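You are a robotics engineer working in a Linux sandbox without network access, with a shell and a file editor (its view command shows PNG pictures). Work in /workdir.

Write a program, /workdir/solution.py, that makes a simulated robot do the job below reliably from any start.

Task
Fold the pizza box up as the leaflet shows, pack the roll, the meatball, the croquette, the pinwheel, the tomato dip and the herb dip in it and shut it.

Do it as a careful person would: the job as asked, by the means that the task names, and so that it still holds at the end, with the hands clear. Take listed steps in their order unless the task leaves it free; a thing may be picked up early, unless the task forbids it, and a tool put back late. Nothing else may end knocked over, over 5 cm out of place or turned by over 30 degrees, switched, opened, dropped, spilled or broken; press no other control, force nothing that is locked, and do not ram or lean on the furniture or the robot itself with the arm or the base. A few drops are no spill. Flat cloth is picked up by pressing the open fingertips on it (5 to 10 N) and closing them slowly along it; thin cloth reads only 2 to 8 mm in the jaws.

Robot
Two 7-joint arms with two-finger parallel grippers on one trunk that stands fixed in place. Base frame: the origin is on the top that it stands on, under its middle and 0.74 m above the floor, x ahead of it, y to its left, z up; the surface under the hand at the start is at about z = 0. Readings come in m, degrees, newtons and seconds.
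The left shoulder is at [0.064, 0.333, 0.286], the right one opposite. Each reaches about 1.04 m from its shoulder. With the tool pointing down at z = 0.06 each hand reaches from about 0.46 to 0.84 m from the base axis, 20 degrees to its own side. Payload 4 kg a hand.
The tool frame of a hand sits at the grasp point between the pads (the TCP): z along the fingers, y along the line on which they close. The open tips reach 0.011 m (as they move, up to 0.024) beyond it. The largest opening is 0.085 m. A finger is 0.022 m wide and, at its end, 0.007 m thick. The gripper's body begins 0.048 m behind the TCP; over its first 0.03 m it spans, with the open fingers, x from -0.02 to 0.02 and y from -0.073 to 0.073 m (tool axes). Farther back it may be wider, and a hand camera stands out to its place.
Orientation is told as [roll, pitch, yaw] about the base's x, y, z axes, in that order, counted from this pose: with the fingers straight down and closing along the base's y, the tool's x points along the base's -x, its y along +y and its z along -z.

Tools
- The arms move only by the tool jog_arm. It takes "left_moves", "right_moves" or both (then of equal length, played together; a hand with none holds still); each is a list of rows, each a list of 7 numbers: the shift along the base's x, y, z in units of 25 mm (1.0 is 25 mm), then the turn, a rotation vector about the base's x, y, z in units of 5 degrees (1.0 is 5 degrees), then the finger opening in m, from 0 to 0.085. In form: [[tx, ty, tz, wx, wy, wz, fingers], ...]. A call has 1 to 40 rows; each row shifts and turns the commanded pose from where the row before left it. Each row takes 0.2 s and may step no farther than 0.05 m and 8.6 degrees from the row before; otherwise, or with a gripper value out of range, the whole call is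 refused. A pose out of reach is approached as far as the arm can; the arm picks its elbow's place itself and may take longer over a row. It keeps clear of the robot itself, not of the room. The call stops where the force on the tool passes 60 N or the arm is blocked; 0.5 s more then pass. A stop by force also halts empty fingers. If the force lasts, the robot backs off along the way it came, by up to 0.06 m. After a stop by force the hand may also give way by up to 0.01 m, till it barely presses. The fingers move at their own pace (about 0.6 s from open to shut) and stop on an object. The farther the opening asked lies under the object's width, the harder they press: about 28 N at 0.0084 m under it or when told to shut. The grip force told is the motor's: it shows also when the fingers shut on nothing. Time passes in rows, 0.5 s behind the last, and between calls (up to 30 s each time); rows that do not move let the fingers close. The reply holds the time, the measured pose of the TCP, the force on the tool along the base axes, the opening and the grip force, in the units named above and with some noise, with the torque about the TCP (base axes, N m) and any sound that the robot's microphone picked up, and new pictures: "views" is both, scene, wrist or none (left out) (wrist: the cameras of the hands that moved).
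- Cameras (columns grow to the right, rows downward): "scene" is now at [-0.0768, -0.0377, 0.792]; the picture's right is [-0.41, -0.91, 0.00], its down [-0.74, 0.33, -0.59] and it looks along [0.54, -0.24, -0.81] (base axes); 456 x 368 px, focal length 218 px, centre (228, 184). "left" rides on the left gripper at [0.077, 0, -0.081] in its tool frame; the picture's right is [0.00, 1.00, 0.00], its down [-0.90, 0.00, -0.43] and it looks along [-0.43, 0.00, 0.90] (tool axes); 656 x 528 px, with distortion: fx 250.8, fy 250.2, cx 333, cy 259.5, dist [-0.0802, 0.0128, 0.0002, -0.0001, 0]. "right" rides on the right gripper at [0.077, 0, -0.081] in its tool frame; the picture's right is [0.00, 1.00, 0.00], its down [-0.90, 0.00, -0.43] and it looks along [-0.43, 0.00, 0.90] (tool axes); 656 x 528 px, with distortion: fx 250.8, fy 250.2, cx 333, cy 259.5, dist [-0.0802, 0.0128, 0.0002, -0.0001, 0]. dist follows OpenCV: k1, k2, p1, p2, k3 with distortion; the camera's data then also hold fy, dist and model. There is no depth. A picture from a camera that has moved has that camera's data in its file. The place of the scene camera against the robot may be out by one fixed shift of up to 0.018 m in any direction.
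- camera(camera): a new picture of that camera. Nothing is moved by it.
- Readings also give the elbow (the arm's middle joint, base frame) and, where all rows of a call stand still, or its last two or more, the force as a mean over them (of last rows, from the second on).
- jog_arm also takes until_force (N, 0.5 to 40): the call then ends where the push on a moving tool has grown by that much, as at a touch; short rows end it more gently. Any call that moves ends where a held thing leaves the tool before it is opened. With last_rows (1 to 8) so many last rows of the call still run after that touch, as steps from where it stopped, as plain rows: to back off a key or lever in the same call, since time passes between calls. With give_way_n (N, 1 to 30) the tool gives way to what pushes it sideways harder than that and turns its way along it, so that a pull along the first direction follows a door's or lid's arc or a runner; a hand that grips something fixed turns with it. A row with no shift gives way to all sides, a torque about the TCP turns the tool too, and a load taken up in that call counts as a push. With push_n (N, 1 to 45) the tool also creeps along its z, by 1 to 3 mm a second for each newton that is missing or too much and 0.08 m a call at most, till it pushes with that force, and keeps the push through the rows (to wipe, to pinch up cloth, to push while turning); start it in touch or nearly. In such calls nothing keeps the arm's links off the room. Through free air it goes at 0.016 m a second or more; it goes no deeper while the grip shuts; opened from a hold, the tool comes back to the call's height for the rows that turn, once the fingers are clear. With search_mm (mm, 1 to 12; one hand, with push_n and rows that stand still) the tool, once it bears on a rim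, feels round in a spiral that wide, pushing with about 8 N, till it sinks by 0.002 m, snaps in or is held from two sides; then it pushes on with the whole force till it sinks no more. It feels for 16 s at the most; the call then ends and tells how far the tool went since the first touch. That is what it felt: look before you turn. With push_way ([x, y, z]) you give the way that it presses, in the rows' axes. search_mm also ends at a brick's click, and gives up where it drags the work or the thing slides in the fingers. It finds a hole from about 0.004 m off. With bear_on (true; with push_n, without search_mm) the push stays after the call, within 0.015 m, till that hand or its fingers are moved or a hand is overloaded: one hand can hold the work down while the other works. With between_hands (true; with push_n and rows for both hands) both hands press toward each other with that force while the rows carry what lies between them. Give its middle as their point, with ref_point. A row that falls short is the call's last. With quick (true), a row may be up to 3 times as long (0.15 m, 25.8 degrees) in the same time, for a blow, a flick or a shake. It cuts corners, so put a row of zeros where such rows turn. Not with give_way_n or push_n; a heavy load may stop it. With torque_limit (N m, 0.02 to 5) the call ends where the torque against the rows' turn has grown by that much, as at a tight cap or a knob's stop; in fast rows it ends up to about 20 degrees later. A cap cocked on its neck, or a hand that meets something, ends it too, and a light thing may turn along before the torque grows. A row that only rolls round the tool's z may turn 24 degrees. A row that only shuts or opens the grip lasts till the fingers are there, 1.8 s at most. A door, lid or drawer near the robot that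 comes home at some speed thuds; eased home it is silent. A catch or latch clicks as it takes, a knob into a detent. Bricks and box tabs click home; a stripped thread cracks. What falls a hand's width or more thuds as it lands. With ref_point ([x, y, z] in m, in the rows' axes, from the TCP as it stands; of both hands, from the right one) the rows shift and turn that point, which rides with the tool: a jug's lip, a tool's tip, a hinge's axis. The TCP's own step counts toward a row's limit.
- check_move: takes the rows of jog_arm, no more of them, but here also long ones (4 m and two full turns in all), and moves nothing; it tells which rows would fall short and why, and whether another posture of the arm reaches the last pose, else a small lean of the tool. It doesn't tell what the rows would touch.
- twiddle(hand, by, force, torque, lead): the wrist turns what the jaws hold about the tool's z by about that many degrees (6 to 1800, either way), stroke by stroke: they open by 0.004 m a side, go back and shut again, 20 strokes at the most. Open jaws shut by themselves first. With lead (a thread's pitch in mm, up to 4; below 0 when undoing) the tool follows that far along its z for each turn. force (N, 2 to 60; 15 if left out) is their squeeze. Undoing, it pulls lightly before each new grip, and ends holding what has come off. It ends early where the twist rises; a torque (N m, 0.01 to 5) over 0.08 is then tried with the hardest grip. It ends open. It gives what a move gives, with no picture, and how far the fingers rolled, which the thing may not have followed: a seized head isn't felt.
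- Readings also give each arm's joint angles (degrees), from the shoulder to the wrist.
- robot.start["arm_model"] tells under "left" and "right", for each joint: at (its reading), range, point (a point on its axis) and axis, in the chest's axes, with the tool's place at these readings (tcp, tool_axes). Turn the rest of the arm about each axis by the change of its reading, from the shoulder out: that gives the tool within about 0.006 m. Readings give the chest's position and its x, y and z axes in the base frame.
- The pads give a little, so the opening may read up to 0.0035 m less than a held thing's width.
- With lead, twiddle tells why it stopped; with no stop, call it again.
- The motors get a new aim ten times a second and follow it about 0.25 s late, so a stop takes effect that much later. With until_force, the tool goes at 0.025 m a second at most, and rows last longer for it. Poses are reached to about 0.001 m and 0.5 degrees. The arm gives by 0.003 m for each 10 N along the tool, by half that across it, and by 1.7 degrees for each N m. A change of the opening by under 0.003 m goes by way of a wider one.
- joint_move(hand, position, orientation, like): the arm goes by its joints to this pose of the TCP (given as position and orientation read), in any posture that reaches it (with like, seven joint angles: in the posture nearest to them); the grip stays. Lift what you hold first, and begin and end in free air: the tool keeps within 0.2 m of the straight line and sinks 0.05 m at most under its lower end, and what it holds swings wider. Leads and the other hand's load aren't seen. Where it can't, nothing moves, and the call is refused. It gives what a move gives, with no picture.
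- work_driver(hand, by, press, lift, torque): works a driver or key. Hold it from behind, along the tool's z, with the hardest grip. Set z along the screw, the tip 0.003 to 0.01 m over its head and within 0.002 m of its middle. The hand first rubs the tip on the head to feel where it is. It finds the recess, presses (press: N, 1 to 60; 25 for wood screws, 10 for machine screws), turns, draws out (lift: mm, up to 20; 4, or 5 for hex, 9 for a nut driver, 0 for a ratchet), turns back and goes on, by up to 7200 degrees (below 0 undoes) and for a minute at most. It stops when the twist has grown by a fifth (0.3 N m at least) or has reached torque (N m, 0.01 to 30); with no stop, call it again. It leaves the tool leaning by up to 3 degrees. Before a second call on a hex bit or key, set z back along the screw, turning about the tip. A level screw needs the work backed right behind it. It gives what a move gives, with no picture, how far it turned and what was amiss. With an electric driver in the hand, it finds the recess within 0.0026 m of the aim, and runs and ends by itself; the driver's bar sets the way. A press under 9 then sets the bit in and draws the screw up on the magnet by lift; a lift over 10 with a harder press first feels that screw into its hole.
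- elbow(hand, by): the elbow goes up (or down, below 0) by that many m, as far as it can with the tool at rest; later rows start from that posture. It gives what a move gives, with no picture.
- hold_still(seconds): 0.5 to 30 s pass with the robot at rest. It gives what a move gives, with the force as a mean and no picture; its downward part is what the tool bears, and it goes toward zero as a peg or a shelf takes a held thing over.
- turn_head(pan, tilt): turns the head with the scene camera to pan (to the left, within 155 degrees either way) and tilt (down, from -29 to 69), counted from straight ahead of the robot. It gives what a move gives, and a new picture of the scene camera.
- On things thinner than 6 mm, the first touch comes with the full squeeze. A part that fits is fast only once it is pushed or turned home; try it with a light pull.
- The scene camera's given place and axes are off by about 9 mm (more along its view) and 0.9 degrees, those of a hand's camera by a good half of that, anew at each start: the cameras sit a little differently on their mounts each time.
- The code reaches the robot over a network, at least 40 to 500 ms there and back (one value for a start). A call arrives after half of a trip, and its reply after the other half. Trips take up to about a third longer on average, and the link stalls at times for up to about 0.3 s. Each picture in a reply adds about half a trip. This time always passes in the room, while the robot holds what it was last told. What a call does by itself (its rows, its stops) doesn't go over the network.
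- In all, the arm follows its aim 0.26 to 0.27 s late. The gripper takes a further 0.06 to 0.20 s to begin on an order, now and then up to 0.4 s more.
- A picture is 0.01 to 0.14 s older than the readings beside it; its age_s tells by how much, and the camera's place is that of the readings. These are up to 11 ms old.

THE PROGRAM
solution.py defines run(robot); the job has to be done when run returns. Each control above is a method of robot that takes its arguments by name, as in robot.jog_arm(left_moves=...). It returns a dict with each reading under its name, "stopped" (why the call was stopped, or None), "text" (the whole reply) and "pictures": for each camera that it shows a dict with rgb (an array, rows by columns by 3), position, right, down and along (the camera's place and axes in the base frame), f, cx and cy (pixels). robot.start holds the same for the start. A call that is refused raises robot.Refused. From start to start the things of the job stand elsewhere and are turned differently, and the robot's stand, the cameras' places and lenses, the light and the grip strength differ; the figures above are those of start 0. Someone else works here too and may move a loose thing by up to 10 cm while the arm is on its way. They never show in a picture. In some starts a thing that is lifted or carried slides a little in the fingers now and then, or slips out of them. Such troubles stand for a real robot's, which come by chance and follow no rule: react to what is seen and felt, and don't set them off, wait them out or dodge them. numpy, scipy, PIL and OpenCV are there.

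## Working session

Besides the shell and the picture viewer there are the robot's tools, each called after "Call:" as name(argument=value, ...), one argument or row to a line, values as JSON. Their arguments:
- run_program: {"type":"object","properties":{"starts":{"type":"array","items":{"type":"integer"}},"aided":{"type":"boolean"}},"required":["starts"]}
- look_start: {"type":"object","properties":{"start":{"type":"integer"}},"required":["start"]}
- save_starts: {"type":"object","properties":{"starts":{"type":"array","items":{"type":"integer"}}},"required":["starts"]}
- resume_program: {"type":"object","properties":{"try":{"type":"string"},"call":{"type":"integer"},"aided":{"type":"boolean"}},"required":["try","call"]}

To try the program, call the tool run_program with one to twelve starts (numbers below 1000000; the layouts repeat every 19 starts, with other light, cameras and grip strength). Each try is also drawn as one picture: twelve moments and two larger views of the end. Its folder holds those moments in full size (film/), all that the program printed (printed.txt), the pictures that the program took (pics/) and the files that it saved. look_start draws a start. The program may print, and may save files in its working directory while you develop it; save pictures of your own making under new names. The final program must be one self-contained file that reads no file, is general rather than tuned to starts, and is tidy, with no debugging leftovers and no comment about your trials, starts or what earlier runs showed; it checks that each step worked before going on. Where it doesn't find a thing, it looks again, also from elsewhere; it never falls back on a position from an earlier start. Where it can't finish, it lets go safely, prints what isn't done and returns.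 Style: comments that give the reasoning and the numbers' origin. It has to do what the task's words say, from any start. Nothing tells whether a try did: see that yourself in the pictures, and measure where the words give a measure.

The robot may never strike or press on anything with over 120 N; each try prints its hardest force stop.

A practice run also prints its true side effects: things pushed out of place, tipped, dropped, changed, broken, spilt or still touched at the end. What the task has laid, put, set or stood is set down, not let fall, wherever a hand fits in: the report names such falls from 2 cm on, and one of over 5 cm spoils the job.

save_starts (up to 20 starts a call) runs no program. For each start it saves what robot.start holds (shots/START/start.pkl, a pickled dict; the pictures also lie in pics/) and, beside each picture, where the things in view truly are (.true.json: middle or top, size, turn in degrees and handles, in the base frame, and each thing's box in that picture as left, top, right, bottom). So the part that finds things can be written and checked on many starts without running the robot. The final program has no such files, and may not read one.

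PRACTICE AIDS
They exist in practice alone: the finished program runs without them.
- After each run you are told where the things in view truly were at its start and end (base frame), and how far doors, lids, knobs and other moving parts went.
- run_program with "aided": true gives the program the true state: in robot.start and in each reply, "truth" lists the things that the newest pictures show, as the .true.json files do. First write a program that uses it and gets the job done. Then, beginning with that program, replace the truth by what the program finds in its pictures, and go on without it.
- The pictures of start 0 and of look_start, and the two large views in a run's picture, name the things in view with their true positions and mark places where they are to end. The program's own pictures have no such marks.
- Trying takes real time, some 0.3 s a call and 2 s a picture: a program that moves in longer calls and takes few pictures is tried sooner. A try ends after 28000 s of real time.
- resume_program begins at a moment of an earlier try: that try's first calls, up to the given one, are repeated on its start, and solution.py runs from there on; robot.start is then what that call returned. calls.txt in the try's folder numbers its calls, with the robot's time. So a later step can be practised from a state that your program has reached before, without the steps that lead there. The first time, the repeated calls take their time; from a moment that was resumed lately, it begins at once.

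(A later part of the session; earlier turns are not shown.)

```bash
cd /workdir && sed -n '1,17p;150,275p' src/g_steps.py; cat lg; cat dev/harness.py | head -90
```

```text
# ---------------------------------------------------------------- the steps, as poses in the box's own frame
#
# A crease that is folded to some angle and let go rests at about 0.61 of it less 7 degrees. So a panel that is to
# stand upright by itself has to be folded to about 160 degrees.

BLANK = Box()
HOVER = 75.0
SIDES = [name + " side" for name in HANDS]
EARS = ["%s %s ear" % (name, end) for name in HANDS for end in ("front", "back")]
WINGS = [name + " wing" for name in HANDS]
WALLS_UP = dict.fromkeys(SIDES + EARS, 88.0)
FRONT_LOCKED = {**dict.fromkeys(SIDES + EARS[::2], 89.0), "front wall": 89.3, "wall top": 85.0, "inner wall": 94.0}
# Where each thing goes in the box, and the direction across its grip. The inside measures 166 by 116.
SLOTS = {"tomato dip": ((0, 30), 90), "herb dip": ((0, -26), 90), "roll": ((-58, -26), 0),
         "meatball": ((-58, 33), 0), "croquette": ((58, 33), 0), "pinwheel": ((58, -26), 0)}




def loosening_steps():
    """Once the lid is in the air nothing backs its creases, so they are started while it still lies on the table."""
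    steps = [Step("start the crease of the " + name, "loosen", prising(name, 32, 66, [-15, 15]),
                  [holds([(u * SIDE[hand], 198) for u in (0, 45)], WALLS_UP)], {name: 25}, subject=name)
             for hand, name in zip(HANDS, WINGS)]
    return steps + [Step("start the crease of the flap", "loosen", prising("flap", 32, 66, [0]),
                         [holds([(0, 150), (0, 180)], WALLS_UP)], {"flap": 31}, subject="flap")]


def on_lid(slope, reach, depth=0.0):
    """The point (v, z) that lies `reach` along the lid and `depth` outside it, when the lid rises at that slope."""
    wall = min(slope - 8, 90)
    return vec(74.7 + 40 * cosd(wall) + reach * cosd(slope) + depth * sind(slope),
               1.5 + 40 * sind(wall) + reach * sind(slope) - depth * cosd(slope))


def lid_steps():
    frame = BLANK.crease("back wall")
    # The holding hand leans out over the front wall, away from where the lid swings.
    helps = [[[hold(u, -27, CARD, *way)] for u in (-35, 0, 35)
              for way in itertools.product((30, 37), (245, 270, 295), (0, 180))]]

    def grip(camera, slope, pull, bearing, w=0, back=0, out=19):
        """A grip on the flap, whose crease is 183 from the back wall's. The pull keeps the lid's crease straight."""
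        return frame.pose(vec((183 + pull) * cosd(slope) + out * cosd(bearing) + back, 0,
                              1.5 + (183 + pull) * sind(slope) + out * sind(bearing)), down(camera, 90 - bearing), w)

    # The back wall is swung to 90, and on the way back the grip bends the flap to 100 against the lid.
    take = [(0, 0, 55, 36, 8, 45), (0, 0, 55, 36, 6), (0, 0, 55, 36, 0, 20)]
    swing = [(0, 0, 55), (3, 6, 55), (10, 8, 55), (20, 8, 60), (30, 8, 68), (40, 6, 76), (55, 4, 88), (72, 3, 100),
             (90, 3, 114), (75, 2, 120), (60, 2, 126), (45, 2, 130), (32, 2, 132), (45, 2, 115), (47, 2, 100)]
    routes = [Route(*([grip(camera, *point) for point in leg] for leg in (take, swing))) for camera in (90, 270)]
    back_wall = Step("raise the back wall", "raise_back", routes, helps, {"back wall": 39, "lid": 1, "flap": 51})

    def jaw(camera, slope, short, w):
        """The outer pad behind the lid, `short` of its far end."""
        wall = min(slope, 90)
        return hook(frame, camera, 40 * cosd(wall) + (143 - short) * cosd(slope) + 1.5 * sind(slope),
                    1.5 + 40 * sind(wall) + (143 - short) * sind(slope) - 1.5 * cosd(slope), 35, w)

    # One pad tips the lid forward till the flap lies against the other, and the jaws then fold it flat.
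    tip_over = [(30, 6, 85), (45, 8, 85), (60, 12, 85), (75, 20, 85), (92, 30, 85), (105, 38, 85), (120, 45, 85)]
    squeeze = [(120, 63.5, 85), (115, 61, 76), (105, 48.5, 56), (88, 38, 34), (70, 28, 18), (57, 26, 2)]
    routes = [Route([hook(frame, camera, 180, 140, 35, 85), hook(frame, camera, 178, 90, 35, 85)]
                    + [jaw(camera, *point) for point in tip_over], [jaw(camera, *point) for point in squeeze])
              for camera in (90, 270)]
    return [[back_wall], [Step("fold the flap", "fold_flap", routes, helps, {"back wall": 43, "lid": 10, "flap": 96})]]


def on_wing(side, camera, slope, out, reach=100, deep=30):
    """Shut fingers beside the raised lid. They overlap its crease, so they fold the wing no farther than square."""
    v, z = on_lid(slope, reach)
    return pusher(BLANK.child((93.5 * side, v), 90 - 90 * side), camera, out - deep * sind(8), z - deep, 8)


def on_corner(side, camera, slope, reach, out, drop=0):
    """Open fingers, one behind the lid and one beside a wing.

    That one reaches 28 past the lid. It meets the wing's edge, since on its slanting face it would wedge the box away.
    """
    v, z = on_lid(slope, reach, 1.5)
    tilt = turn(vec(0, cosd(38), -sind(38)), 19 * side)
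    across = tilt @ X * side * OPEN
    tip = vec(side * (93.5 + out) - across[0], v, z - drop) + across / 2 + tilt @ Y * 11
    return Pose(tip, tilt @ down(camera), OPEN)


def wings_step():
    """Both hands fold at once, so that their pushes cancel. The lid rests at a slope of about 50 by then."""
    squeezes = [[on_wing(side, camera, *point) for point in ((49, 60), (49, 35), (50, 5), (52, -9))]
                for side in (1, -1) for camera in (0, 180)]
    return Step("fold in the wings", "fold_wings", [Route(leg) for leg in squeezes], [squeezes],
                dict.fromkeys(WINGS, 48), 110)


def closing_steps():
    # The wings spring out past the walls, so both hands keep them pressed in while the lid comes down.
    # Points are (slope, reach, out, drop); at a slope of 180 the lid is shut.
    over = [(38, 150, 28, 10), (45, 143, 28, 16), (60, 143, 28, 18), (75, 143, 28, 20), (90, 120, 28), (105, 114, 28),
            (120, 108, 28), (130, 106, 28)]
    # They grip the wings well under the lid, so they move back along it or they would drag the box forward.
    clamp = [(130, 106, 28), (130, 106, 13), (130, 106, 0), (138, 105, 0), (145, 104, 0), (151, 103, 0), (157, 102, 0),
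             (162, 101, 1), (162, 101, 9)]
    routes = [Route([on_corner(side, camera, *point) for point in over],
                    [on_corner(side, camera, *point) for point in clamp])
              for side in (1, -1) for camera in (90, 270)]
    # The other hand first bears on the front wall, and then swings out from under the lid about its wrist.
    front_holds = [[hold(u, v + 11 * cosd(lean), z, lean - less, 270)
                    for v, z, less in ((-75, 43, 0), (-75, 51, 0), (-120, 83, 8))]
                   for u in (-30, 30) for lean in (14, 24)]
    squeezes = [[on_wing(side, camera, slope, 1.2 * out, reach, np.interp(slope, (130, 162), (32, 22)))
                 for slope, reach, out in clamp]
                for side in (1, -1) for camera in (0, 180)]
    tuck = Step("tuck in the wings", "tuck_wings", routes, [front_holds, squeezes],
                {"back wall": 90, "lid": 70, **dict.fromkeys(WINGS, 87)}, 170)
    routes = [Route([pusher(BLANK.child((0, 0), 90), camera, *on_lid(slope, 132, 1.5), 0)
                     for slope in (145, 158, 166, 170, 175, 180, 184)]) for camera in (0, 180)]
    return [tuck, Step("press the lid shut", "shut_lid", routes, [], {"lid": 91}, 140)]


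def grips(name):
    """Ways to hold a thing, in a frame at its foot: upright first, and leaning where an arm needs that."""
    kind = KINDS[name]
    # The fingertips stay over the tray's rim.
    return [hold(-6 * sind(lean), 0, 12.5 - kind.foot, lean, 0, camera, kind.width)
            for lean, camera in ((0, 0), (18, 0), (18, 180))]


def packing_step(name, spot, yaw, usable, source=None):
    """`usable` lists for each hand the grips with which it can pick the thing up."""
    routes = {hand: [Route([Frame((*spot, CARD), yaw + half).pose(*grip)], grip=grip) for grip in usable[hand]
                     for half in (0, 180)] for hand in HANDS}
    return Step("pack the " + name, "pack", routes, [], {}, 90, name, source)


def folding_steps():
    """In the leaflet's order; within a group the order is free."""
    return [[side_step(hand) for hand in HANDS], [ear_step(name) for name in EARS],
            [straighten_step(hand) for hand in HANDS], *front_steps(), loosening_steps(), *lid_steps(), [wings_step()]]


#!/bin/bash
# lg RUN [from [to]] : log without quiet lines; lg -s RUNS.. : summary
cd /workdir
if [ "$1" = -s ]; then shift; for r in "$@"; do for d in runs/${r}_*; do echo "## $(basename $d): $(grep -c '^== ' $d/log.txt) marks; $(grep '^== ' $d/log.txt | tail -1)"; grep -E '^(FAILED|EXC|DONE|END)|REFUSED' $d/log.txt | cut -c1-200; done; done; exit; fi
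awk -v a=${2:-0} -v b=${3:-99999} -v all=$4 '{if(match($0,/#[0-9]+/))n=substr($0,RSTART+1,RLENGTH-1)+0; if(n>=a&&n<=b&&(all!=""||substr($0,1,1)!="."))print}' runs/${1/_/_start}/log.txt | sed 's/  */ /g; s/\[ /[/g; s/ \]/]/g' | cut -c1-230
# ---- development harness
import pickle, sys, time, zlib
np.set_printoptions(precision=1,suppress=True,linewidth=200)
_log=open('log.txt','w'); _pics=open('views.pkl','wb')
def note(*a): print(*[round(float(x),1) if isinstance(x,(float,np.floating)) else x for x in a],file=_log,flush=True)
class Spy:
    def __init__(s,robot): s.r=robot; s.start=robot.start; s.Refused=robot.Refused; s.n=0; s.job=None; s.seen={}; s.recent=[]
    def __getattr__(s,name):
        def call(**kw):
            s.n+=1
            try: r=getattr(s.r,name)(**kw)
            except s.Refused as e:
                note(f'#{s.n} REFUSED',name,e); raise
            if name in('jog_arm','joint_move'):
                j=s.job; j.arms.reply=r; f=sys._getframe(1)
                while f.f_locals.get('self') is j.arms: f=f.f_back
                B=j.box; t=f'#{s.n} {r["clock"]:.0f}s {f.f_code.co_name} '
                quiet=True
                for h in HANDS:
                    if h+'_moves' in kw or kw.get('hand')==h:
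                        m=j.arms.measured(h); F=B.R.T@j.arms.force(h)
                        t+=f'{h[0]}{B.local(m.tip)} '+(f'w{m.w:.1f} F{F} ' if name=='jog_arm' else f'JM{np.round(j.arms.joints(h)).astype(int)}')
                        quiet&=norm(F)<2 or f.f_code.co_name=='press'
                    elif j.holder==h and name=='jog_arm': t+=f'H{norm(j.arms.force(h)):.0f} '
                ex=[l[:140] for l in r['text'].split('\n') if not l.startswith(('left_','right_','clock','chest','head','stops so')) and 'joints allow' not in l]
                note(('!' if ex else '.' if quiet else '-')+t,*ex)
            for c,p in (r.get('pictures') or {}).items():
                s.seen.update({t['name']:t for t in r.get('truth') or []}); s.recent.append(s.n)
                pickle.dump(dict(n=s.n,name=c,cam=dict(p,rgb=cv2.imencode('.jpg',p['rgb'][...,::-1],[1,96,cv2.IMWRITE_JPEG_SAMPLING_FACTOR,cv2.IMWRITE_JPEG_SAMPLING_FACTOR_444])[1]),truth=r.get('truth'),reply={k:v for k,v in s.job.arms.reply.items() if k not in('pictures','truth')}),_pics); _pics.flush()
            return r
        return call
def true_box(seen):
    b=seen.get('pizza box')
    if not b: return None
    P=[(vec(0,-1.75),b['centre'])]+[(vec(*v),seen['pizza box '+n][k]) for n,k,v in (('inside','top',(0,0)),('left side','pivot',(-96.5,-1.75)),('right side','pivot',(96.5,-1.75)),('front wall','pivot',(0,-78.2)),('back wall','pivot',(0,74.7))) if 'pizza box '+n in seen]
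    a=np.array([p[0] for p in P]);c=np.array([p[1][:2] for p in P])*1000
    ys=b['yaw']+np.linspace(-.5,.5,21); e=[np.var(c-a@turn(Z,y)[:2,:2].T,0).sum()+.1*(y-b['yaw'])**2 for y in ys]; y=ys[np.argmin(e)]
    return Box((c-a@turn(Z,y)[:2,:2].T).mean(0),y,{k[10:].replace('lid ',''):v['now'] for k,v in seen.items() if k.startswith('pizza box') and 'now' in v})
def _ab(n): return ''.join(x[0] for x in n.split()).upper()
_fit=fit_box; _fits=[]
def fit_box(*a,**k):
    r=_fit(*a,**k); _fits.append(r); return r
_look=Worker.look; _last={}
def look(self,expected=None,*a,**k):
    s=self.robot; s.seen={}; s.recent=[]; _fits.clear(); before=self.box
    try: return _look(self,expected,*a,**k)
    finally:
        b=self.box; T=true_box(s.seen)
        pickle.dump(dict(look=s.n,views=list(s.recent),before=(before.origin,before.yaw,before.folds),expected=expected,fixed=self.fixed,args=(a,k),mounts={c:vars(m) for c,m in self.mounts.items()},after=(b.origin,b.yaw,b.folds)),_pics); _pics.flush()
        t=f'L#{s.n} ({b.origin[0]:.0f},{b.origin[1]:.0f},{b.yaw:.1f}) met'+'/'.join(f'{f[1]*100:.0f}' for f in _fits)
        if T: t+=f' err{T.local(b.origin)[:2]} {wrap(b.yaw-T.yaw):.1f}'
        for n in CREASES:
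            tr=T.folds[n] if T and any(q[10:].replace('lid ','')==n for q in s.seen) else None
            if abs(b.folds[n]-_last.get(n,0))>5 or n in (expected or {}) or (tr is not None and abs(tr-b.folds[n])>7): _last[n]=b.folds[n]; t+=f' {_ab(n)}={b.folds[n]:.0f}'+('' if tr is None else f'({tr:.0f})')
        note(t)
Worker.look=look
def _tn(self,r):
    S=self.robot.seen
    note(f'T#{self.robot.n}',*[f"{n[:3]}({f.origin[0]:.0f},{f.origin[1]:.0f})"+(f"e{norm((f.origin-np.array(S[n]['centre'])*1000)[:2]):.1f}"+(f"y{(f.yaw-S[n]['yaw']+90)%180-90:.0f}" if n=='croquette' else '')+(f" tilt{S[n]['tilt']} z{S[n]['centre'][2]}" if S[n].get('tilt',0)>8 else '') if n in S else '') for n,f in r.items()])
_find=Worker.find; _spot=Worker.spot
def find(self,*a):
    r=_find(self,*a); _tn(self,r); return r
def spot(self,name,*a,**k):
    self.robot.seen={}; r=_spot(self,name,*a,**k); _tn(self,{name:self.things[name]})
    if not r: note('FAILED spot',name)
    return r
Worker.find=find; Worker.spot=spot
_plan=plan_stations
def plan_stations(*a):
    t=time.process_time(); st=_plan(*a)
    note(f'PLAN {time.process_time()-t:.0f}s',' | '.join(f"({b.origin[0]:.0f},{b.origin[1]:.0f},{b.yaw:.0f}) {len(ss)}" for b,w,ss in st)); return st
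_trace=Arms.trace
def trace(self,hand,poses,*a,**k):
    if sys._getframe(1).f_code.co_name not in DETAIL: return _trace(self,hand,poses,*a,**k)
    for p in poses:
        _trace(self,hand,[p],*a,**k); s=self.robot; s.seen={}
        for c in HANDS: s.camera(camera=c)
        F={k[10:].replace('lid ',''):v['now'] for k,v in s.seen.items() if k.startswith('pizza box') and 'now' in v}
        note('  ',*[f'{_ab(n)}={v:.0f}' for n,v in F.items() if abs(v-_last.get('t'+n,0))>1.5]); _last.update({'t'+n:v for n,v in F.items() if abs(v-_last.get('t'+n,0))>1.5})
Arms.trace=trace
_hist={}
def mark(j,name):
    note(f'== {name} at call {j.robot.n}')
    P=lambda f:(f.origin,f.yaw)
    if 'room' not in _hist: _hist['room']=(j.room.table,j.room.free.clip(-99,99).astype(np.int8),j.room.heights.astype(np.int16))
    _hist[j.robot.n]=dict(n=j.robot.n,box=(*P(j.box),j.box.folds),things={k:P(f) for k,f in j.things.items()},mounts={c:dict(vars(m)) for c,m in j.mounts.items()},told={h:tuple(p) for h,p in j.arms.told.items()},plain=dict(packed=list(j.packed),fixed=j.fixed,done=list(j.done),holder=j.holder,hover=j.hover))
    pickle.dump(_hist,open('hist.pkl','wb'))
def _wrap(name,label):
    f=getattr(Job,name)
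    def g(self,*a):
```

```bash
cd /workdir && ./lg 078_108 | tail -60 | cut -c1-230; python3 -c "
import cv2,numpy as np
d='runs/080_start310/pics/'
cv2.imwrite('v.png',cv2.resize(np.vstack([np.hstack([cv2.imread(d+n+'.png') for n in r]) for r in (('643_left','644_right','655_left'),('656_right','663_left','664_right'),('680_left','681_right','815_right'))]),None,fx=.85,fy=.85,interpolation=cv2.INTER_AREA))"
```

```text
-#618 1342s lower l[0.6 30.2 24.5] w48.1 F[1.1 0.7 -1.9] 
!#619 1345s lower l[-0.1 29.7 17.] w48.1 F[0.1 -0.6 0.3] stopped in row 11 (left hand): the force on the tool changed by as much as was asked; the commanded pose now lies on the row's line, as far 
== pack the tomato dip at call 621
T#628 her(-119,-140)e0.9
L#636 (358,-107,133.5) met72/97 err[-0.2 -0.3] -0.1
!#639 1402s lower r[-0.9 -26.3 17.] w48.6 F[-0.2 0.1 0.1] stopped in row 9 (right hand): the force on the tool changed by as much as was asked; the commanded pose now lies on the row's line, as far 
== pack the herb dip at call 641
T#644 rol(155,-715)e0.8
L#652 (359,-107,133.5) met96/96 err[-0.4 -0.3] -0.1
!#655 1448s lower r[-58.7 -26.1 11.5] w41.1 F[-0.2 0.2 0.3] stopped in row 11 (right hand): the force on the tool changed by as much as was asked; the commanded pose now lies on the row's line, as far
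== pack the roll at call 657
T#660 mea(223,-736)e0.0
L#668 (359,-107,133.5) met96/96 err[-0.5 -0.2] -0.1 LBE=93(91)
!#671 1492s lower r[-57.5 33. 10.7] w34.4 F[0.7 0.9 -0.3] stopped in row 11 (right hand): the force on the tool changed by as much as was asked; the commanded pose now lies on the row's line, as far
== pack the meatball at call 673
T#676 cro(177,-640)e1.2y-2
L#684 (359,-108,133.6) met96/96 err[-1.1 -0.2] -0.1
!#687 1534s lower r[58. 32.8 12.7] w27.1 F[-0.4 0.5 0.5] stopped in row 11 (right hand): the force on the tool changed by as much as was asked; the commanded pose now lies on the row's line, as far
== pack the croquette at call 689
T#692 pin(246,-659)e0.9
L#700 (359,-108,133.4) met96/96 err[-1.5 0.1] -0.2
!#703 1578s lower r[57.5 -25.9 11.5] w42.7 F[-0.5 -0.4 0.5] stopped in row 10 (right hand): the force on the tool changed by as much as was asked; the commanded pose now lies on the row's line, as far
== pack the pinwheel at call 705
L#712 (358,-109,133.5) met95/95 err[-1.5 1.2] -0.1
L#721 (358,-108,133.3) met96/96 err[-0.9 0.8] -0.3
-#723 1619s tuck_wings H15 r[-82.7 29.3 127.5] w85.3 F[-0.8 1.7 0.6] 
L#731 (359,-108,133.4) met91/91 err[-0.8 0.2] -0.4 BW=90(91) L=39(38)
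-#733 1638s clamp l[116.1 6.2 88.2] w0.0 F[2.5 0.5 -0.8] r[-69.8 10.4 112.8] w85.3 F[-2.5 -0.4 1.2] 
-#734 1641s clamp l[102.3 5.8 88.8] w0.0 F[6.4 -1.2 0.9] r[-58.5 11.7 114.1] w85.9 F[-7.6 0.8 2.5] 
-#735 1642s clamp l[101.6 5.8 88.9] w0.0 F[10.4 -1.8 -0.1] r[-58. 11.6 114.3] w86.7 F[-9.2 2.2 1.4] 
-#736 1644s clamp l[101.7 5.5 88.3] w0.0 F[11.2 -2.1 0.] r[-56.6 11.2 113.7] w86.7 F[-10.1 2.4 2.] 
-#737 1646s clamp l[100.8 5. 88.5] w0.0 F[12.9 -2.2 1.3] r[-56.6 10.9 113.7] w86.7 F[-11.5 2.4 0.9] 
-#738 1648s clamp l[100.2 -4.6 79.4] w0.0 F[10.4 -0.6 -0.7] r[-55.9 1. 106.6] w86.7 F[-11.7 3.1 7.9] 
-#739 1650s clamp l[101.5 -11.9 69.9] w0.0 F[13.3 -1.7 0.1] r[-55.1 -5.5 99.4] w86.7 F[-11.4 6.9 15.9] 
-#740 1652s clamp l[101.7 -15.3 65.4] w0.0 F[17.5 -0.7 6.] r[-56.8 -9.3 96.5] w86.7 F[-9.7 11.1 32.5] 
FAILED #741 tuck in the wings : a wing came down on the wall
L#747 (373,-98,149.5) met17/10/7/57/59 err[-1.3 -0.1] 0.0 BW=69(70) L=83(29) F=75(97) LW=32(47) RW=81(58)
PLAN 0s (373,-98,150) 2
L#751 (373,-99,149.5) met44/43/45/45 err[-1.4 0.8] -0.0 L=82(29) F=74(97) LW=32(47) RW=81(58)
L#759 (373,-98,149.2) met48/49/49/50 err[-1. 0.4] -0.2 F=74(97) LW=32(47)
L#769 (373,-98,149.1) met79/87 err[-0.3 0.2] -0.4 BW=90(91) L=39(38) F=76(97) LW=33(47) RW=81(58)
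-#771 1714s clamp l[115.9 5.5 89.5] w0.0 F[1.7 -0.6 0.2] r[-69. 11.6 113.1] w85.1 F[-2. 1.2 0.9] 
-#772 1717s clamp l[102.8 6.6 88.4] w0.0 F[6.1 -1. -0.3] r[-57.4 10.4 113.9] w86.5 F[-5.5 -0.1 2.1] 
-#773 1718s clamp l[101. 5.9 88.4] w0.0 F[7.4 -0. 0.4] r[-57.2 10.1 113.5] w85.9 F[-6.3 0.9 0.5] 
-#774 1720s clamp l[99.9 6.5 88.2] w0.0 F[7.9 -0.4 2.] r[-56. 10.3 113.4] w85.3 F[-5.9 -0. 0.3] 
-#775 1722s clamp l[98.9 -2.4 78.5] w0.0 F[4.6 0.2 0.] r[-55.7 -0.2 102.8] w85.3 F[-4.9 1.2 2.1] 
-#776 1724s clamp l[100.7 -9.1 71.3] w0.0 F[5. 0.8 0.1] r[-54.8 -8. 92.5] w85.3 F[-3.7 0.8 1.6] 
-#777 1726s clamp l[101. -14.6 64.7] w0.0 F[4.9 -0.2 0.4] r[-55.2 -12. 82.6] w85.2 F[-3. -0. 2.3] 
-#778 1728s clamp l[101. -18.5 56.6] w0.0 F[3.7 1.5 0.2] r[-55.1 -15.8 73.1] w85.2 F[-4.2 -0.6 1.1] 
-#779 1730s clamp l[101.2 -20.5 49.] w0.0 F[2.3 0.7 0.] r[-55.7 -19.2 64.9] w85.6 F[-2.9 -0.1 2.5] 
-#780 1732s clamp l[111.1 -22.1 49.5] w0.0 F[-0.8 0.3 -0.3] r[-64. -18.5 62.9] w85.3 F[1.7 0.8 1.8] 
L#786 (380,-92,150.9) met97/97/97/97 err[-0.1 0.7] -0.1 BW=91(91) L=69(69) F=86(97) LW=81(86) RW=91(87)
== tuck in the wings at call 786
L#791 (380,-91,150.9) met94/94 err[-0.4 0.2] -0.1 F=86(97)
-#797 1762s shut_lid l[-0.1 -46. 43.8] w0.0 F[0.6 -0.4 2.4] 
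-#798 1763s shut_lid l[-0.1 -45.8 37.1] w0.0 F[1.1 0. 6.9] 
L#804 (380,-92,150.8) met87/89/89/89 err[-0.5 1.2] -0.2 L=84(92) F=86(98) LW=80(87)
== press the lid shut at call 804
DONE
END 1775s cpu 113 mem 354
```

View /workdir/v.png

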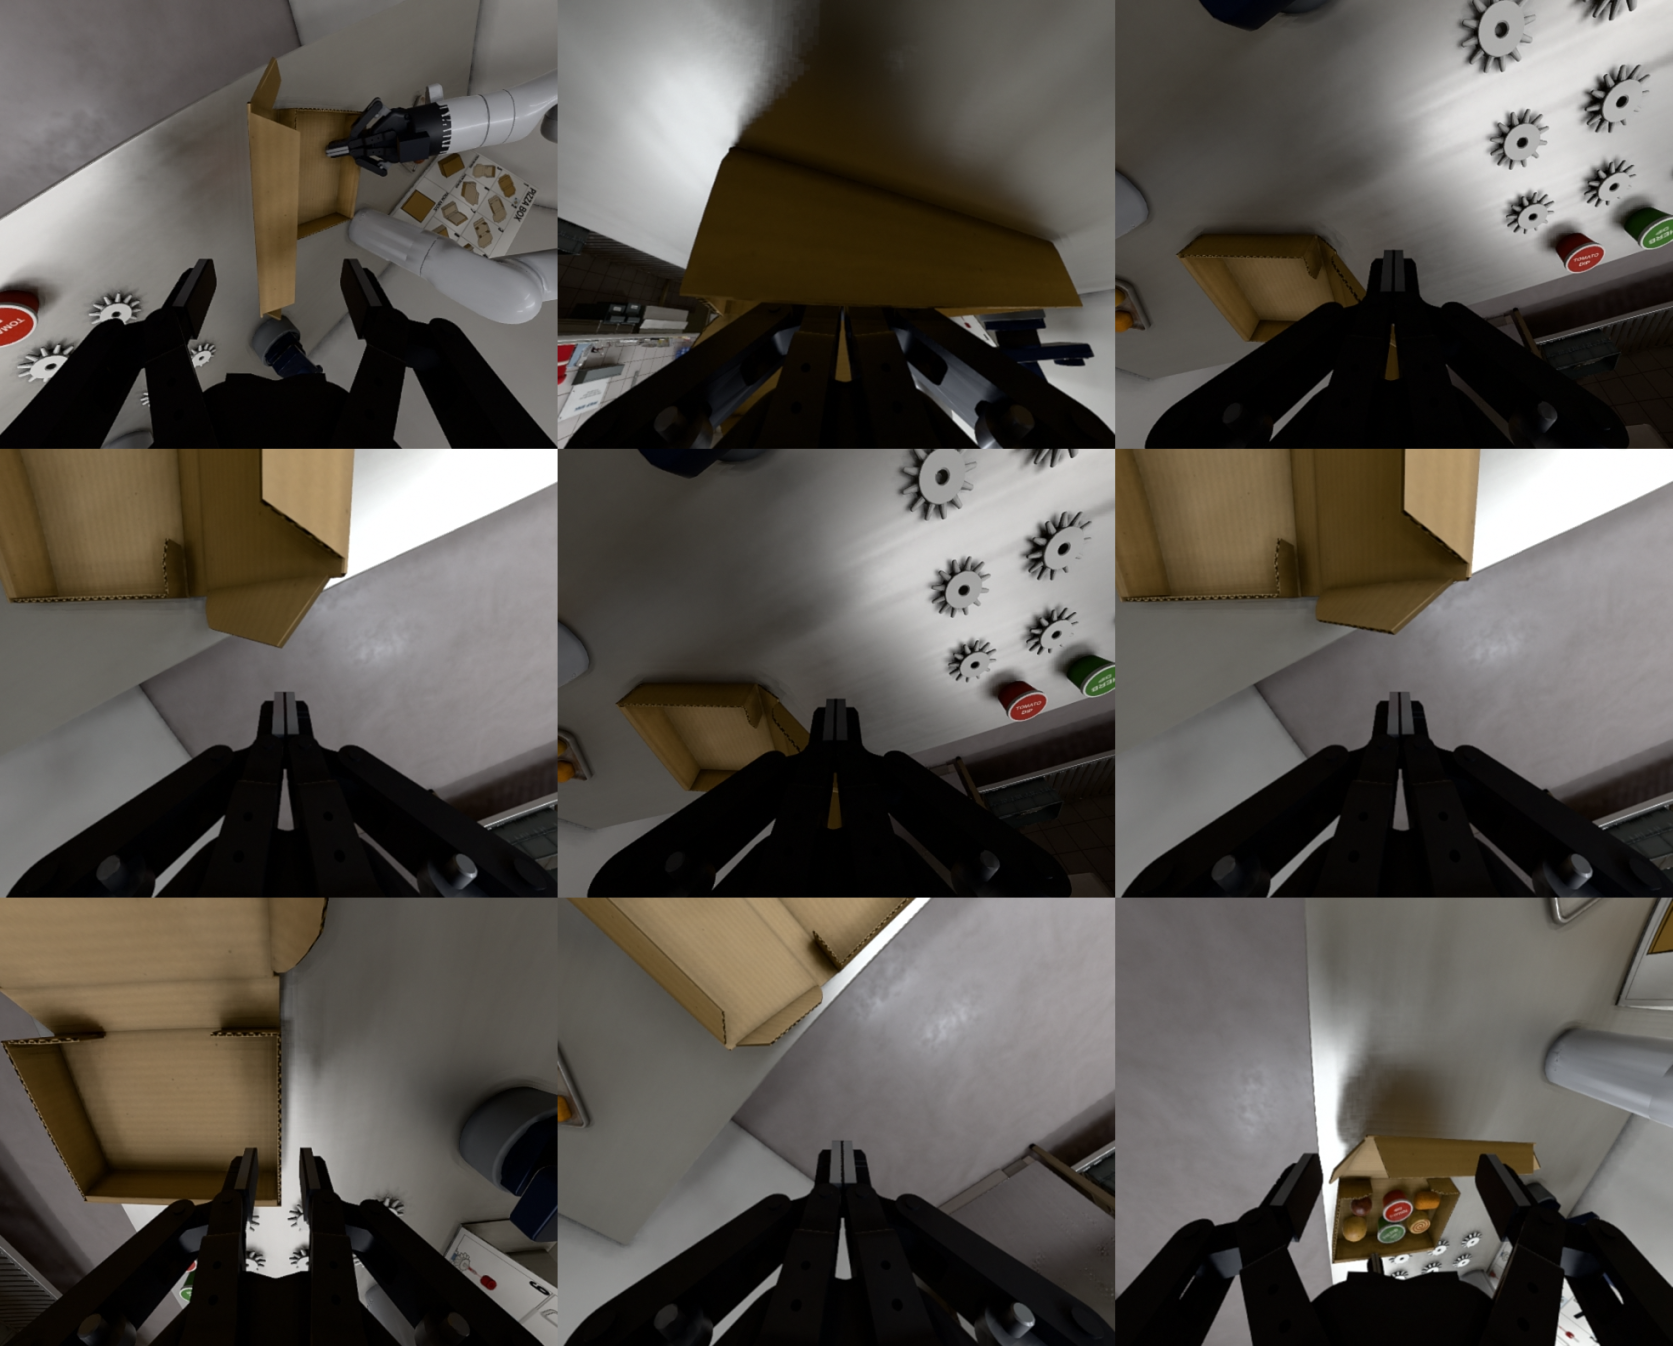

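```bash
cd /workdir && sed -n '90,200p' dev/harness.py; for d in runs/070_* runs/078_*; do echo "## $d"; grep -E "fold_flap" $d/log.txt | cut -c1-120 | sed 's/  */ /g' | head -3 | tail -2 | head -1;  grep -B1 "== fold the flap" $d/log.txt | head -1 | grep -o "BW=.*"; grep -E "shut_lid" $d/log.txt | grep -v "^\." | sed 's/  */ /g' | cut -d' ' -f4- | tr '\n' ' '; echo; done 2>&1 | cut -c1-250; awk '$1>775' runs/080_start310/calls.txt | tr '\n' ';' | sed 's/ s / /g; s/jog_arm/j/g; s/camera/c/g'
```

```text
    def g(self,*a):
        n=self.robot.n
        try: r=f(self,*a)
        except Failed as e: note(f'FAILED #{self.robot.n}',label(*a),':',e); raise (SystemError('stop') if STOP and STOP in label(*a) else e)
        if self.robot.n>n: mark(self,label(*a))
        if STOP and STOP in label(*a): raise SystemError('stop')
        return r
    setattr(Job,name,g)
def _restore(j):
    d,room=pickle.loads(zlib.decompress(RESUME)); j.robot.n=d['n']; j.box=Box(*d['box']); j.things={k:Frame(*f) for k,f in d['things'].items()}
    for c,m in d['mounts'].items(): vars(j.mounts.setdefault(c,Mount(c))).update(m)
    j.arms.told={h:Pose(*p) for h,p in d['told'].items()}; vars(j).update(d['plain'])
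    j.room.table=room[0]; j.room.free=room[1].astype(float); j.room.heights=room[2]; j.room.set_heights(room[2])
if RESUME: Job.survey=_restore
_wrap('do',lambda s:s.name); _wrap('survey',lambda:'survey'); _wrap('clear_way',lambda s:'cleared'); _wrap('move_box',lambda g:'moved')
def run(robot):
    import traceback, resource
    spy=Spy(robot); j=spy.job=Job(spy)
    try: j.work(); note('DONE')
    except Exception as e: note('EXC',repr(e),[f'{f.name}:{f.lineno}' for f in traceback.extract_tb(e.__traceback__)][1:])
    try: j.let_go()
    except Exception as e: note('EXC2',repr(e))
    note('END',f'{j.arms.reply["clock"]:.0f}s cpu {time.process_time():.0f} mem {resource.getrusage(0).ru_maxrss//1024}')
_both=Arms.trace_both
def trace_both(self,routes,*a,**k):
    if sys._getframe(1).f_code.co_name+'2' not in DETAIL: return _both(self,routes,*a,**k)
    for i in range(len(routes['left'])):
        _both(self,{h:[r[i]] for h,r in routes.items()},*a,**k); s=self.robot; s.seen={}
        for c in HANDS+('scene',): s.camera(camera=c)
        T=true_box(s.seen); B=s.job.box
        if T: note('  ',B.local(T.origin)[:2],wrap(T.yaw-B.yaw),*[f'{_ab(n)}={T.folds[n]:.0f}' for n in ['back wall','lid']+WINGS])
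Arms.trace_both=trace_both
## runs/070_start58
.#605 1254s fold_flap H30 r[ 1.1 20.4 170.5] w85.1 F[ 0.1 0.5 -0.4] 
BW=43(44) L=9 F=97(98)
l[ 0.2 -41.2 76.2] w0.0 F[-1. 1.9 1.8]  l[ 0.7 -43.8 67. ] w0.0 F[-0.1 -0.2 2.8]  l[ -0.1 -46.5 44.4] w0.0 F[0.6 0.5 3.1]  l[ -0.5 -46.4 37.2] w0.0 F[ 1.6 -0.6 7.6]  
## runs/070_start65
.#578 1250s fold_flap H28 r[ -0. 19.6 170.2] w85.2 F[0.2 0.7 1.3] 
BW=45(45) L=8 F=101(98) LW=33
r[ -0.1 -41.9 74.7] w0.2 F[0. 0.9 1.8]  r[ 0.4 -46.1 37. ] w0.2 F[-1.1 -2.1 6.9]  
## runs/070_start67
.#610 1118s fold_flap l[ 0.4 20.1 170.6] w85.2 F[0.5 0.7 0.6] H24 
BW=43(44) L=10(8) F=92(99)
l[ 0.2 -44. 67.3] w0.0 F[-0.4 2.2 2.3]  l[ -0.4 -46.5 44.1] w0.0 F[-0.5 0.2 2.1]  l[ -0.6 -45.9 36.9] w0.0 F[ 1.4 -1.7 8.7]  
## runs/070_start68
.#585 1069s fold_flap H30 r[ -0. 17.8 170.1] w85.3 F[-0.3 1. 0.2] 
BW=43 L=12(10) F=74(98)
l[ 0.1 -45. 55.4] w0.0 F[0.1 0.3 2.2]  l[ 0.3 -45.7 44.2] w0.0 F[ 1.2 -0.1 2.6]  l[ 0. -46. 36.8] w0.0 F[ 2. -0.5 7.3]  
## runs/070_start69
.#584 1050s fold_flap l[ -0.5 19.7 170. ] w85.1 F[0.6 1.5 0.1] H28 
BW=37(44) L=19(10) F=94(98)
l[ -0.3 -43.8 66. ] w0.0 F[-1.3 -0.2 2.3]  l[ -0.6 -46.2 36.9] w0.0 F[-1. 1.5 7.3]  
## runs/070_start71
.#564 1091s fold_flap l[ -0.7 18.3 170.3] w85.3 F[ 0.4 1.8 -0.7] H26 
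BW=44(44) L=10(10) F=92(95)
r[ -0.4 -41.8 75. ] w0.0 F[1.8 0.7 1.8]  r[ 0.5 -45.8 43.6] w0.0 F[-0.5 -1.2 3.2]  r[ 0.5 -45.7 37.3] w0.0 F[-0.8 -0.3 6.6]  
## runs/070_start72
.#568 1048s fold_flap l[ -0.4 19.3 170.3] w85.3 F[0.4 0.6 0.4] H28 
BW=43(44) L=10 F=91(98)
r[ 0.3 -44.1 66.3] w0.1 F[-0.5 -0.7 2.8]  r[ 0.2 -46.4 44.2] w0.1 F[-0.2 -0.9 2.8]  r[ 0.3 -46.4 37.1] w0.1 F[ 0.9 -0.1 7.2]  
## runs/070_start75
.#572 1277s fold_flap H32 r[ 0.1 19.2 169.6] w85.2 F[-1. 0.9 0.1] 
BW=44 L=11(10) F=94(99)
l[ 1.1 -47. 43.9] w0.0 F[-0.5 1.5 2.5]  l[ 1. -47.7 37. ] w0.0 F[2.3 1.2 6.2]  
## runs/078_start103
.#608 1210s fold_flap l[ 0.9 19.3 170.5] w85.3 F[-1.4 1. 0.4] H30 
BW=43 L=9(8) F=92(98)
r[ 0.1 -45.1 36.9] w0.0 F[ 2. -1.2 8.5]  
## runs/078_start108
.#563 1217s fold_flap H27 r[ -0.6 18.9 169.4] w85.3 F[-0.2 1.1 -0.3] 
BW=46(45) L=7 F=100(98)
l[ -0.1 -46. 43.8] w0.0 F[ 0.6 -0.4 2.4]  l[ -0.1 -45.8 37.1] w0.0 F[1.1 0. 6.9]  
## runs/078_start112
.#591 1102s fold_flap H30 r[ 0.7 20.3 169.7] w85.1 F[0.7 1.1 0.5] 
BW=44(44) L=9(9) F=95(98)
l[ -0.4 -46.1 54.8] w0.0 F[-0. 1.8 2. ]  l[ -0.1 -46.9 43.2] w0.0 F[-1. -0.2 3.2]  l[ -0.3 -46.9 37.2] w0.0 F[ 1. -2.2 8.1]  
## runs/078_start201
.#588 1138s fold_flap H28 r[ 0.5 18.8 170. ] w85.2 F[-0.3 0.8 0.1] 
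BW=22(44) L=38(8) F=84(98) LW=35
l[ -0. -42. 75.1] w0.3 F[1. 1.1 1.6]  l[ -0.6 -46.3 42.9] w0.3 F[-0.3 0.4 2.9]  l[ -0.4 -46.4 36.9] w0.3 F[-0.6 -1. 6.7]  
## runs/078_start213
.#665 1330s fold_flap l[ -0.4 19.7 170.2] w85.5 F[-0.3 1.3 0.4] H28 
BW=45(44) L=8(9) F=97(99)
r[ -0. -44.7 67.5] w0.1 F[1.3 1.1 1.4]  r[ 0.6 -47.2 43.9] w0.1 F[-0.9 0.2 2.3]  r[ 0.7 -47.2 37. ] w0.1 F[-2. -0.7 3.6]  
## runs/078_start223
.#582 1090s fold_flap l[ -0.2 18.9 169.3] w85.3 F[0.2 0.2 1. ] H28 
BW=39 L=17(9) F=97(98)
l[ -0.6 -46.5 44.1] w0.0 F[-0.3 -1.4 2.5]  l[ -0.6 -46.4 36.8] w0.0 F[-1.4 1.1 7.7]  
## runs/078_start254
-#586 1125s fold_flap l[ -0.9 19.3 170. ] w85.1 F[0.2 1.8 0.8] H25 
BW=17(45) L=44 F=77(98)
r[ -0.4 -47.1 43.1] w0.0 F[1.3 0.2 2.8]  r[ -0.3 -46.9 37.1] w0.0 F[-1.6 0.4 7.4]  
## runs/078_start275
.#581 1270s fold_flap H26 r[ 0.6 19.4 169.8] w85.2 F[-0.1 0.7 0.4] 
BW=44(45) L=9(8) F=92(99)
l[ -0.3 -42.6 75.7] w0.0 F[-0.9 1.7 2.5]  l[ -0.1 -44.5 67.1] w0.0 F[ 0.4 -0.4 2. ]  l[ 0.7 -46.2 44.4] w0.0 F[-0.8 1.3 2.7]  l[ 0.6 -46.1 36.8] w0.0 F[ 2. -1.9 8.8]  
776 1589.7 c;777 1590.1 c;778 1593.1 j;779 1594.8 j;780 1596.3 j;781 1597.9 j;782 1599.4 j;783 1601.0 j;784 1602.3 j;785 1604.9 joint_move;786 1605.1 c;787 1605.4 c;788 1605.7 c;789 1608.5 j;790 1617.2 j;791 1619.4 j;792 1622.3 j;793 1623.5 joint_move;794 1626.2 joint_move;795 1627.5 joint_move;796 1627.8 c;797 1628.1 c;798 1628.4 c;799 1630.5 j;800 1632.7 j;801 1634.2 j;802 1636.3 j;803 1637.9 j;804 1639.8 j;805 1641.7 j;806 1643.2 j;807 1645.2 j;808 1647.1 j;809 1648.8 j;810 1650.2 j;811 1651.9 j;812 1652.8 j;813 1655.3 j;814 1657.8 j;815 1658.2 c;816 1658.5 c;817 1658.8 c;818 1661.5 joint_move;819 1665.8 joint_move;820 1666.0 c;821 1666.3 c;822 1666.6 c;823 1669.0 j;824 1671.1 j;825 1673.1 j;826 1674.6 j;827 1676.1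 j;828 1678.4 j;829 1678.6 c;830 1679.0 c;831 1679.4 c;832 1680.9 joint_move;833 1681.1 c;834 1681.4 c;835 1681.7 c;836 1684.1 j;837 1686.2 j;838 1688.1 j;839 1689.7 j;840 1691.2 j;841 1693.5 j;842 1693.7 c;843 1694.0 c;844 1694.3 c;845 1695.8 joint_move;846 1696.0 c;847 1696.3 c;848 1696.6 c;849 1699.1 j;850 1701.2 j;851 1703.2 j;852 1704.7 j;853 1706.2 j;854 1708.5 j;855 1708.7 c;856 1709.0 c;857 1709.3 c;858 1710.8 joint_move;859 1711.0 c;860 1711.3 c;861 1711.6 c;862 1714.1 j;863 1716.2 j;864 1718.1 j;865 1719.6 j;866 1721.2 j;867 1723.5 j;
```

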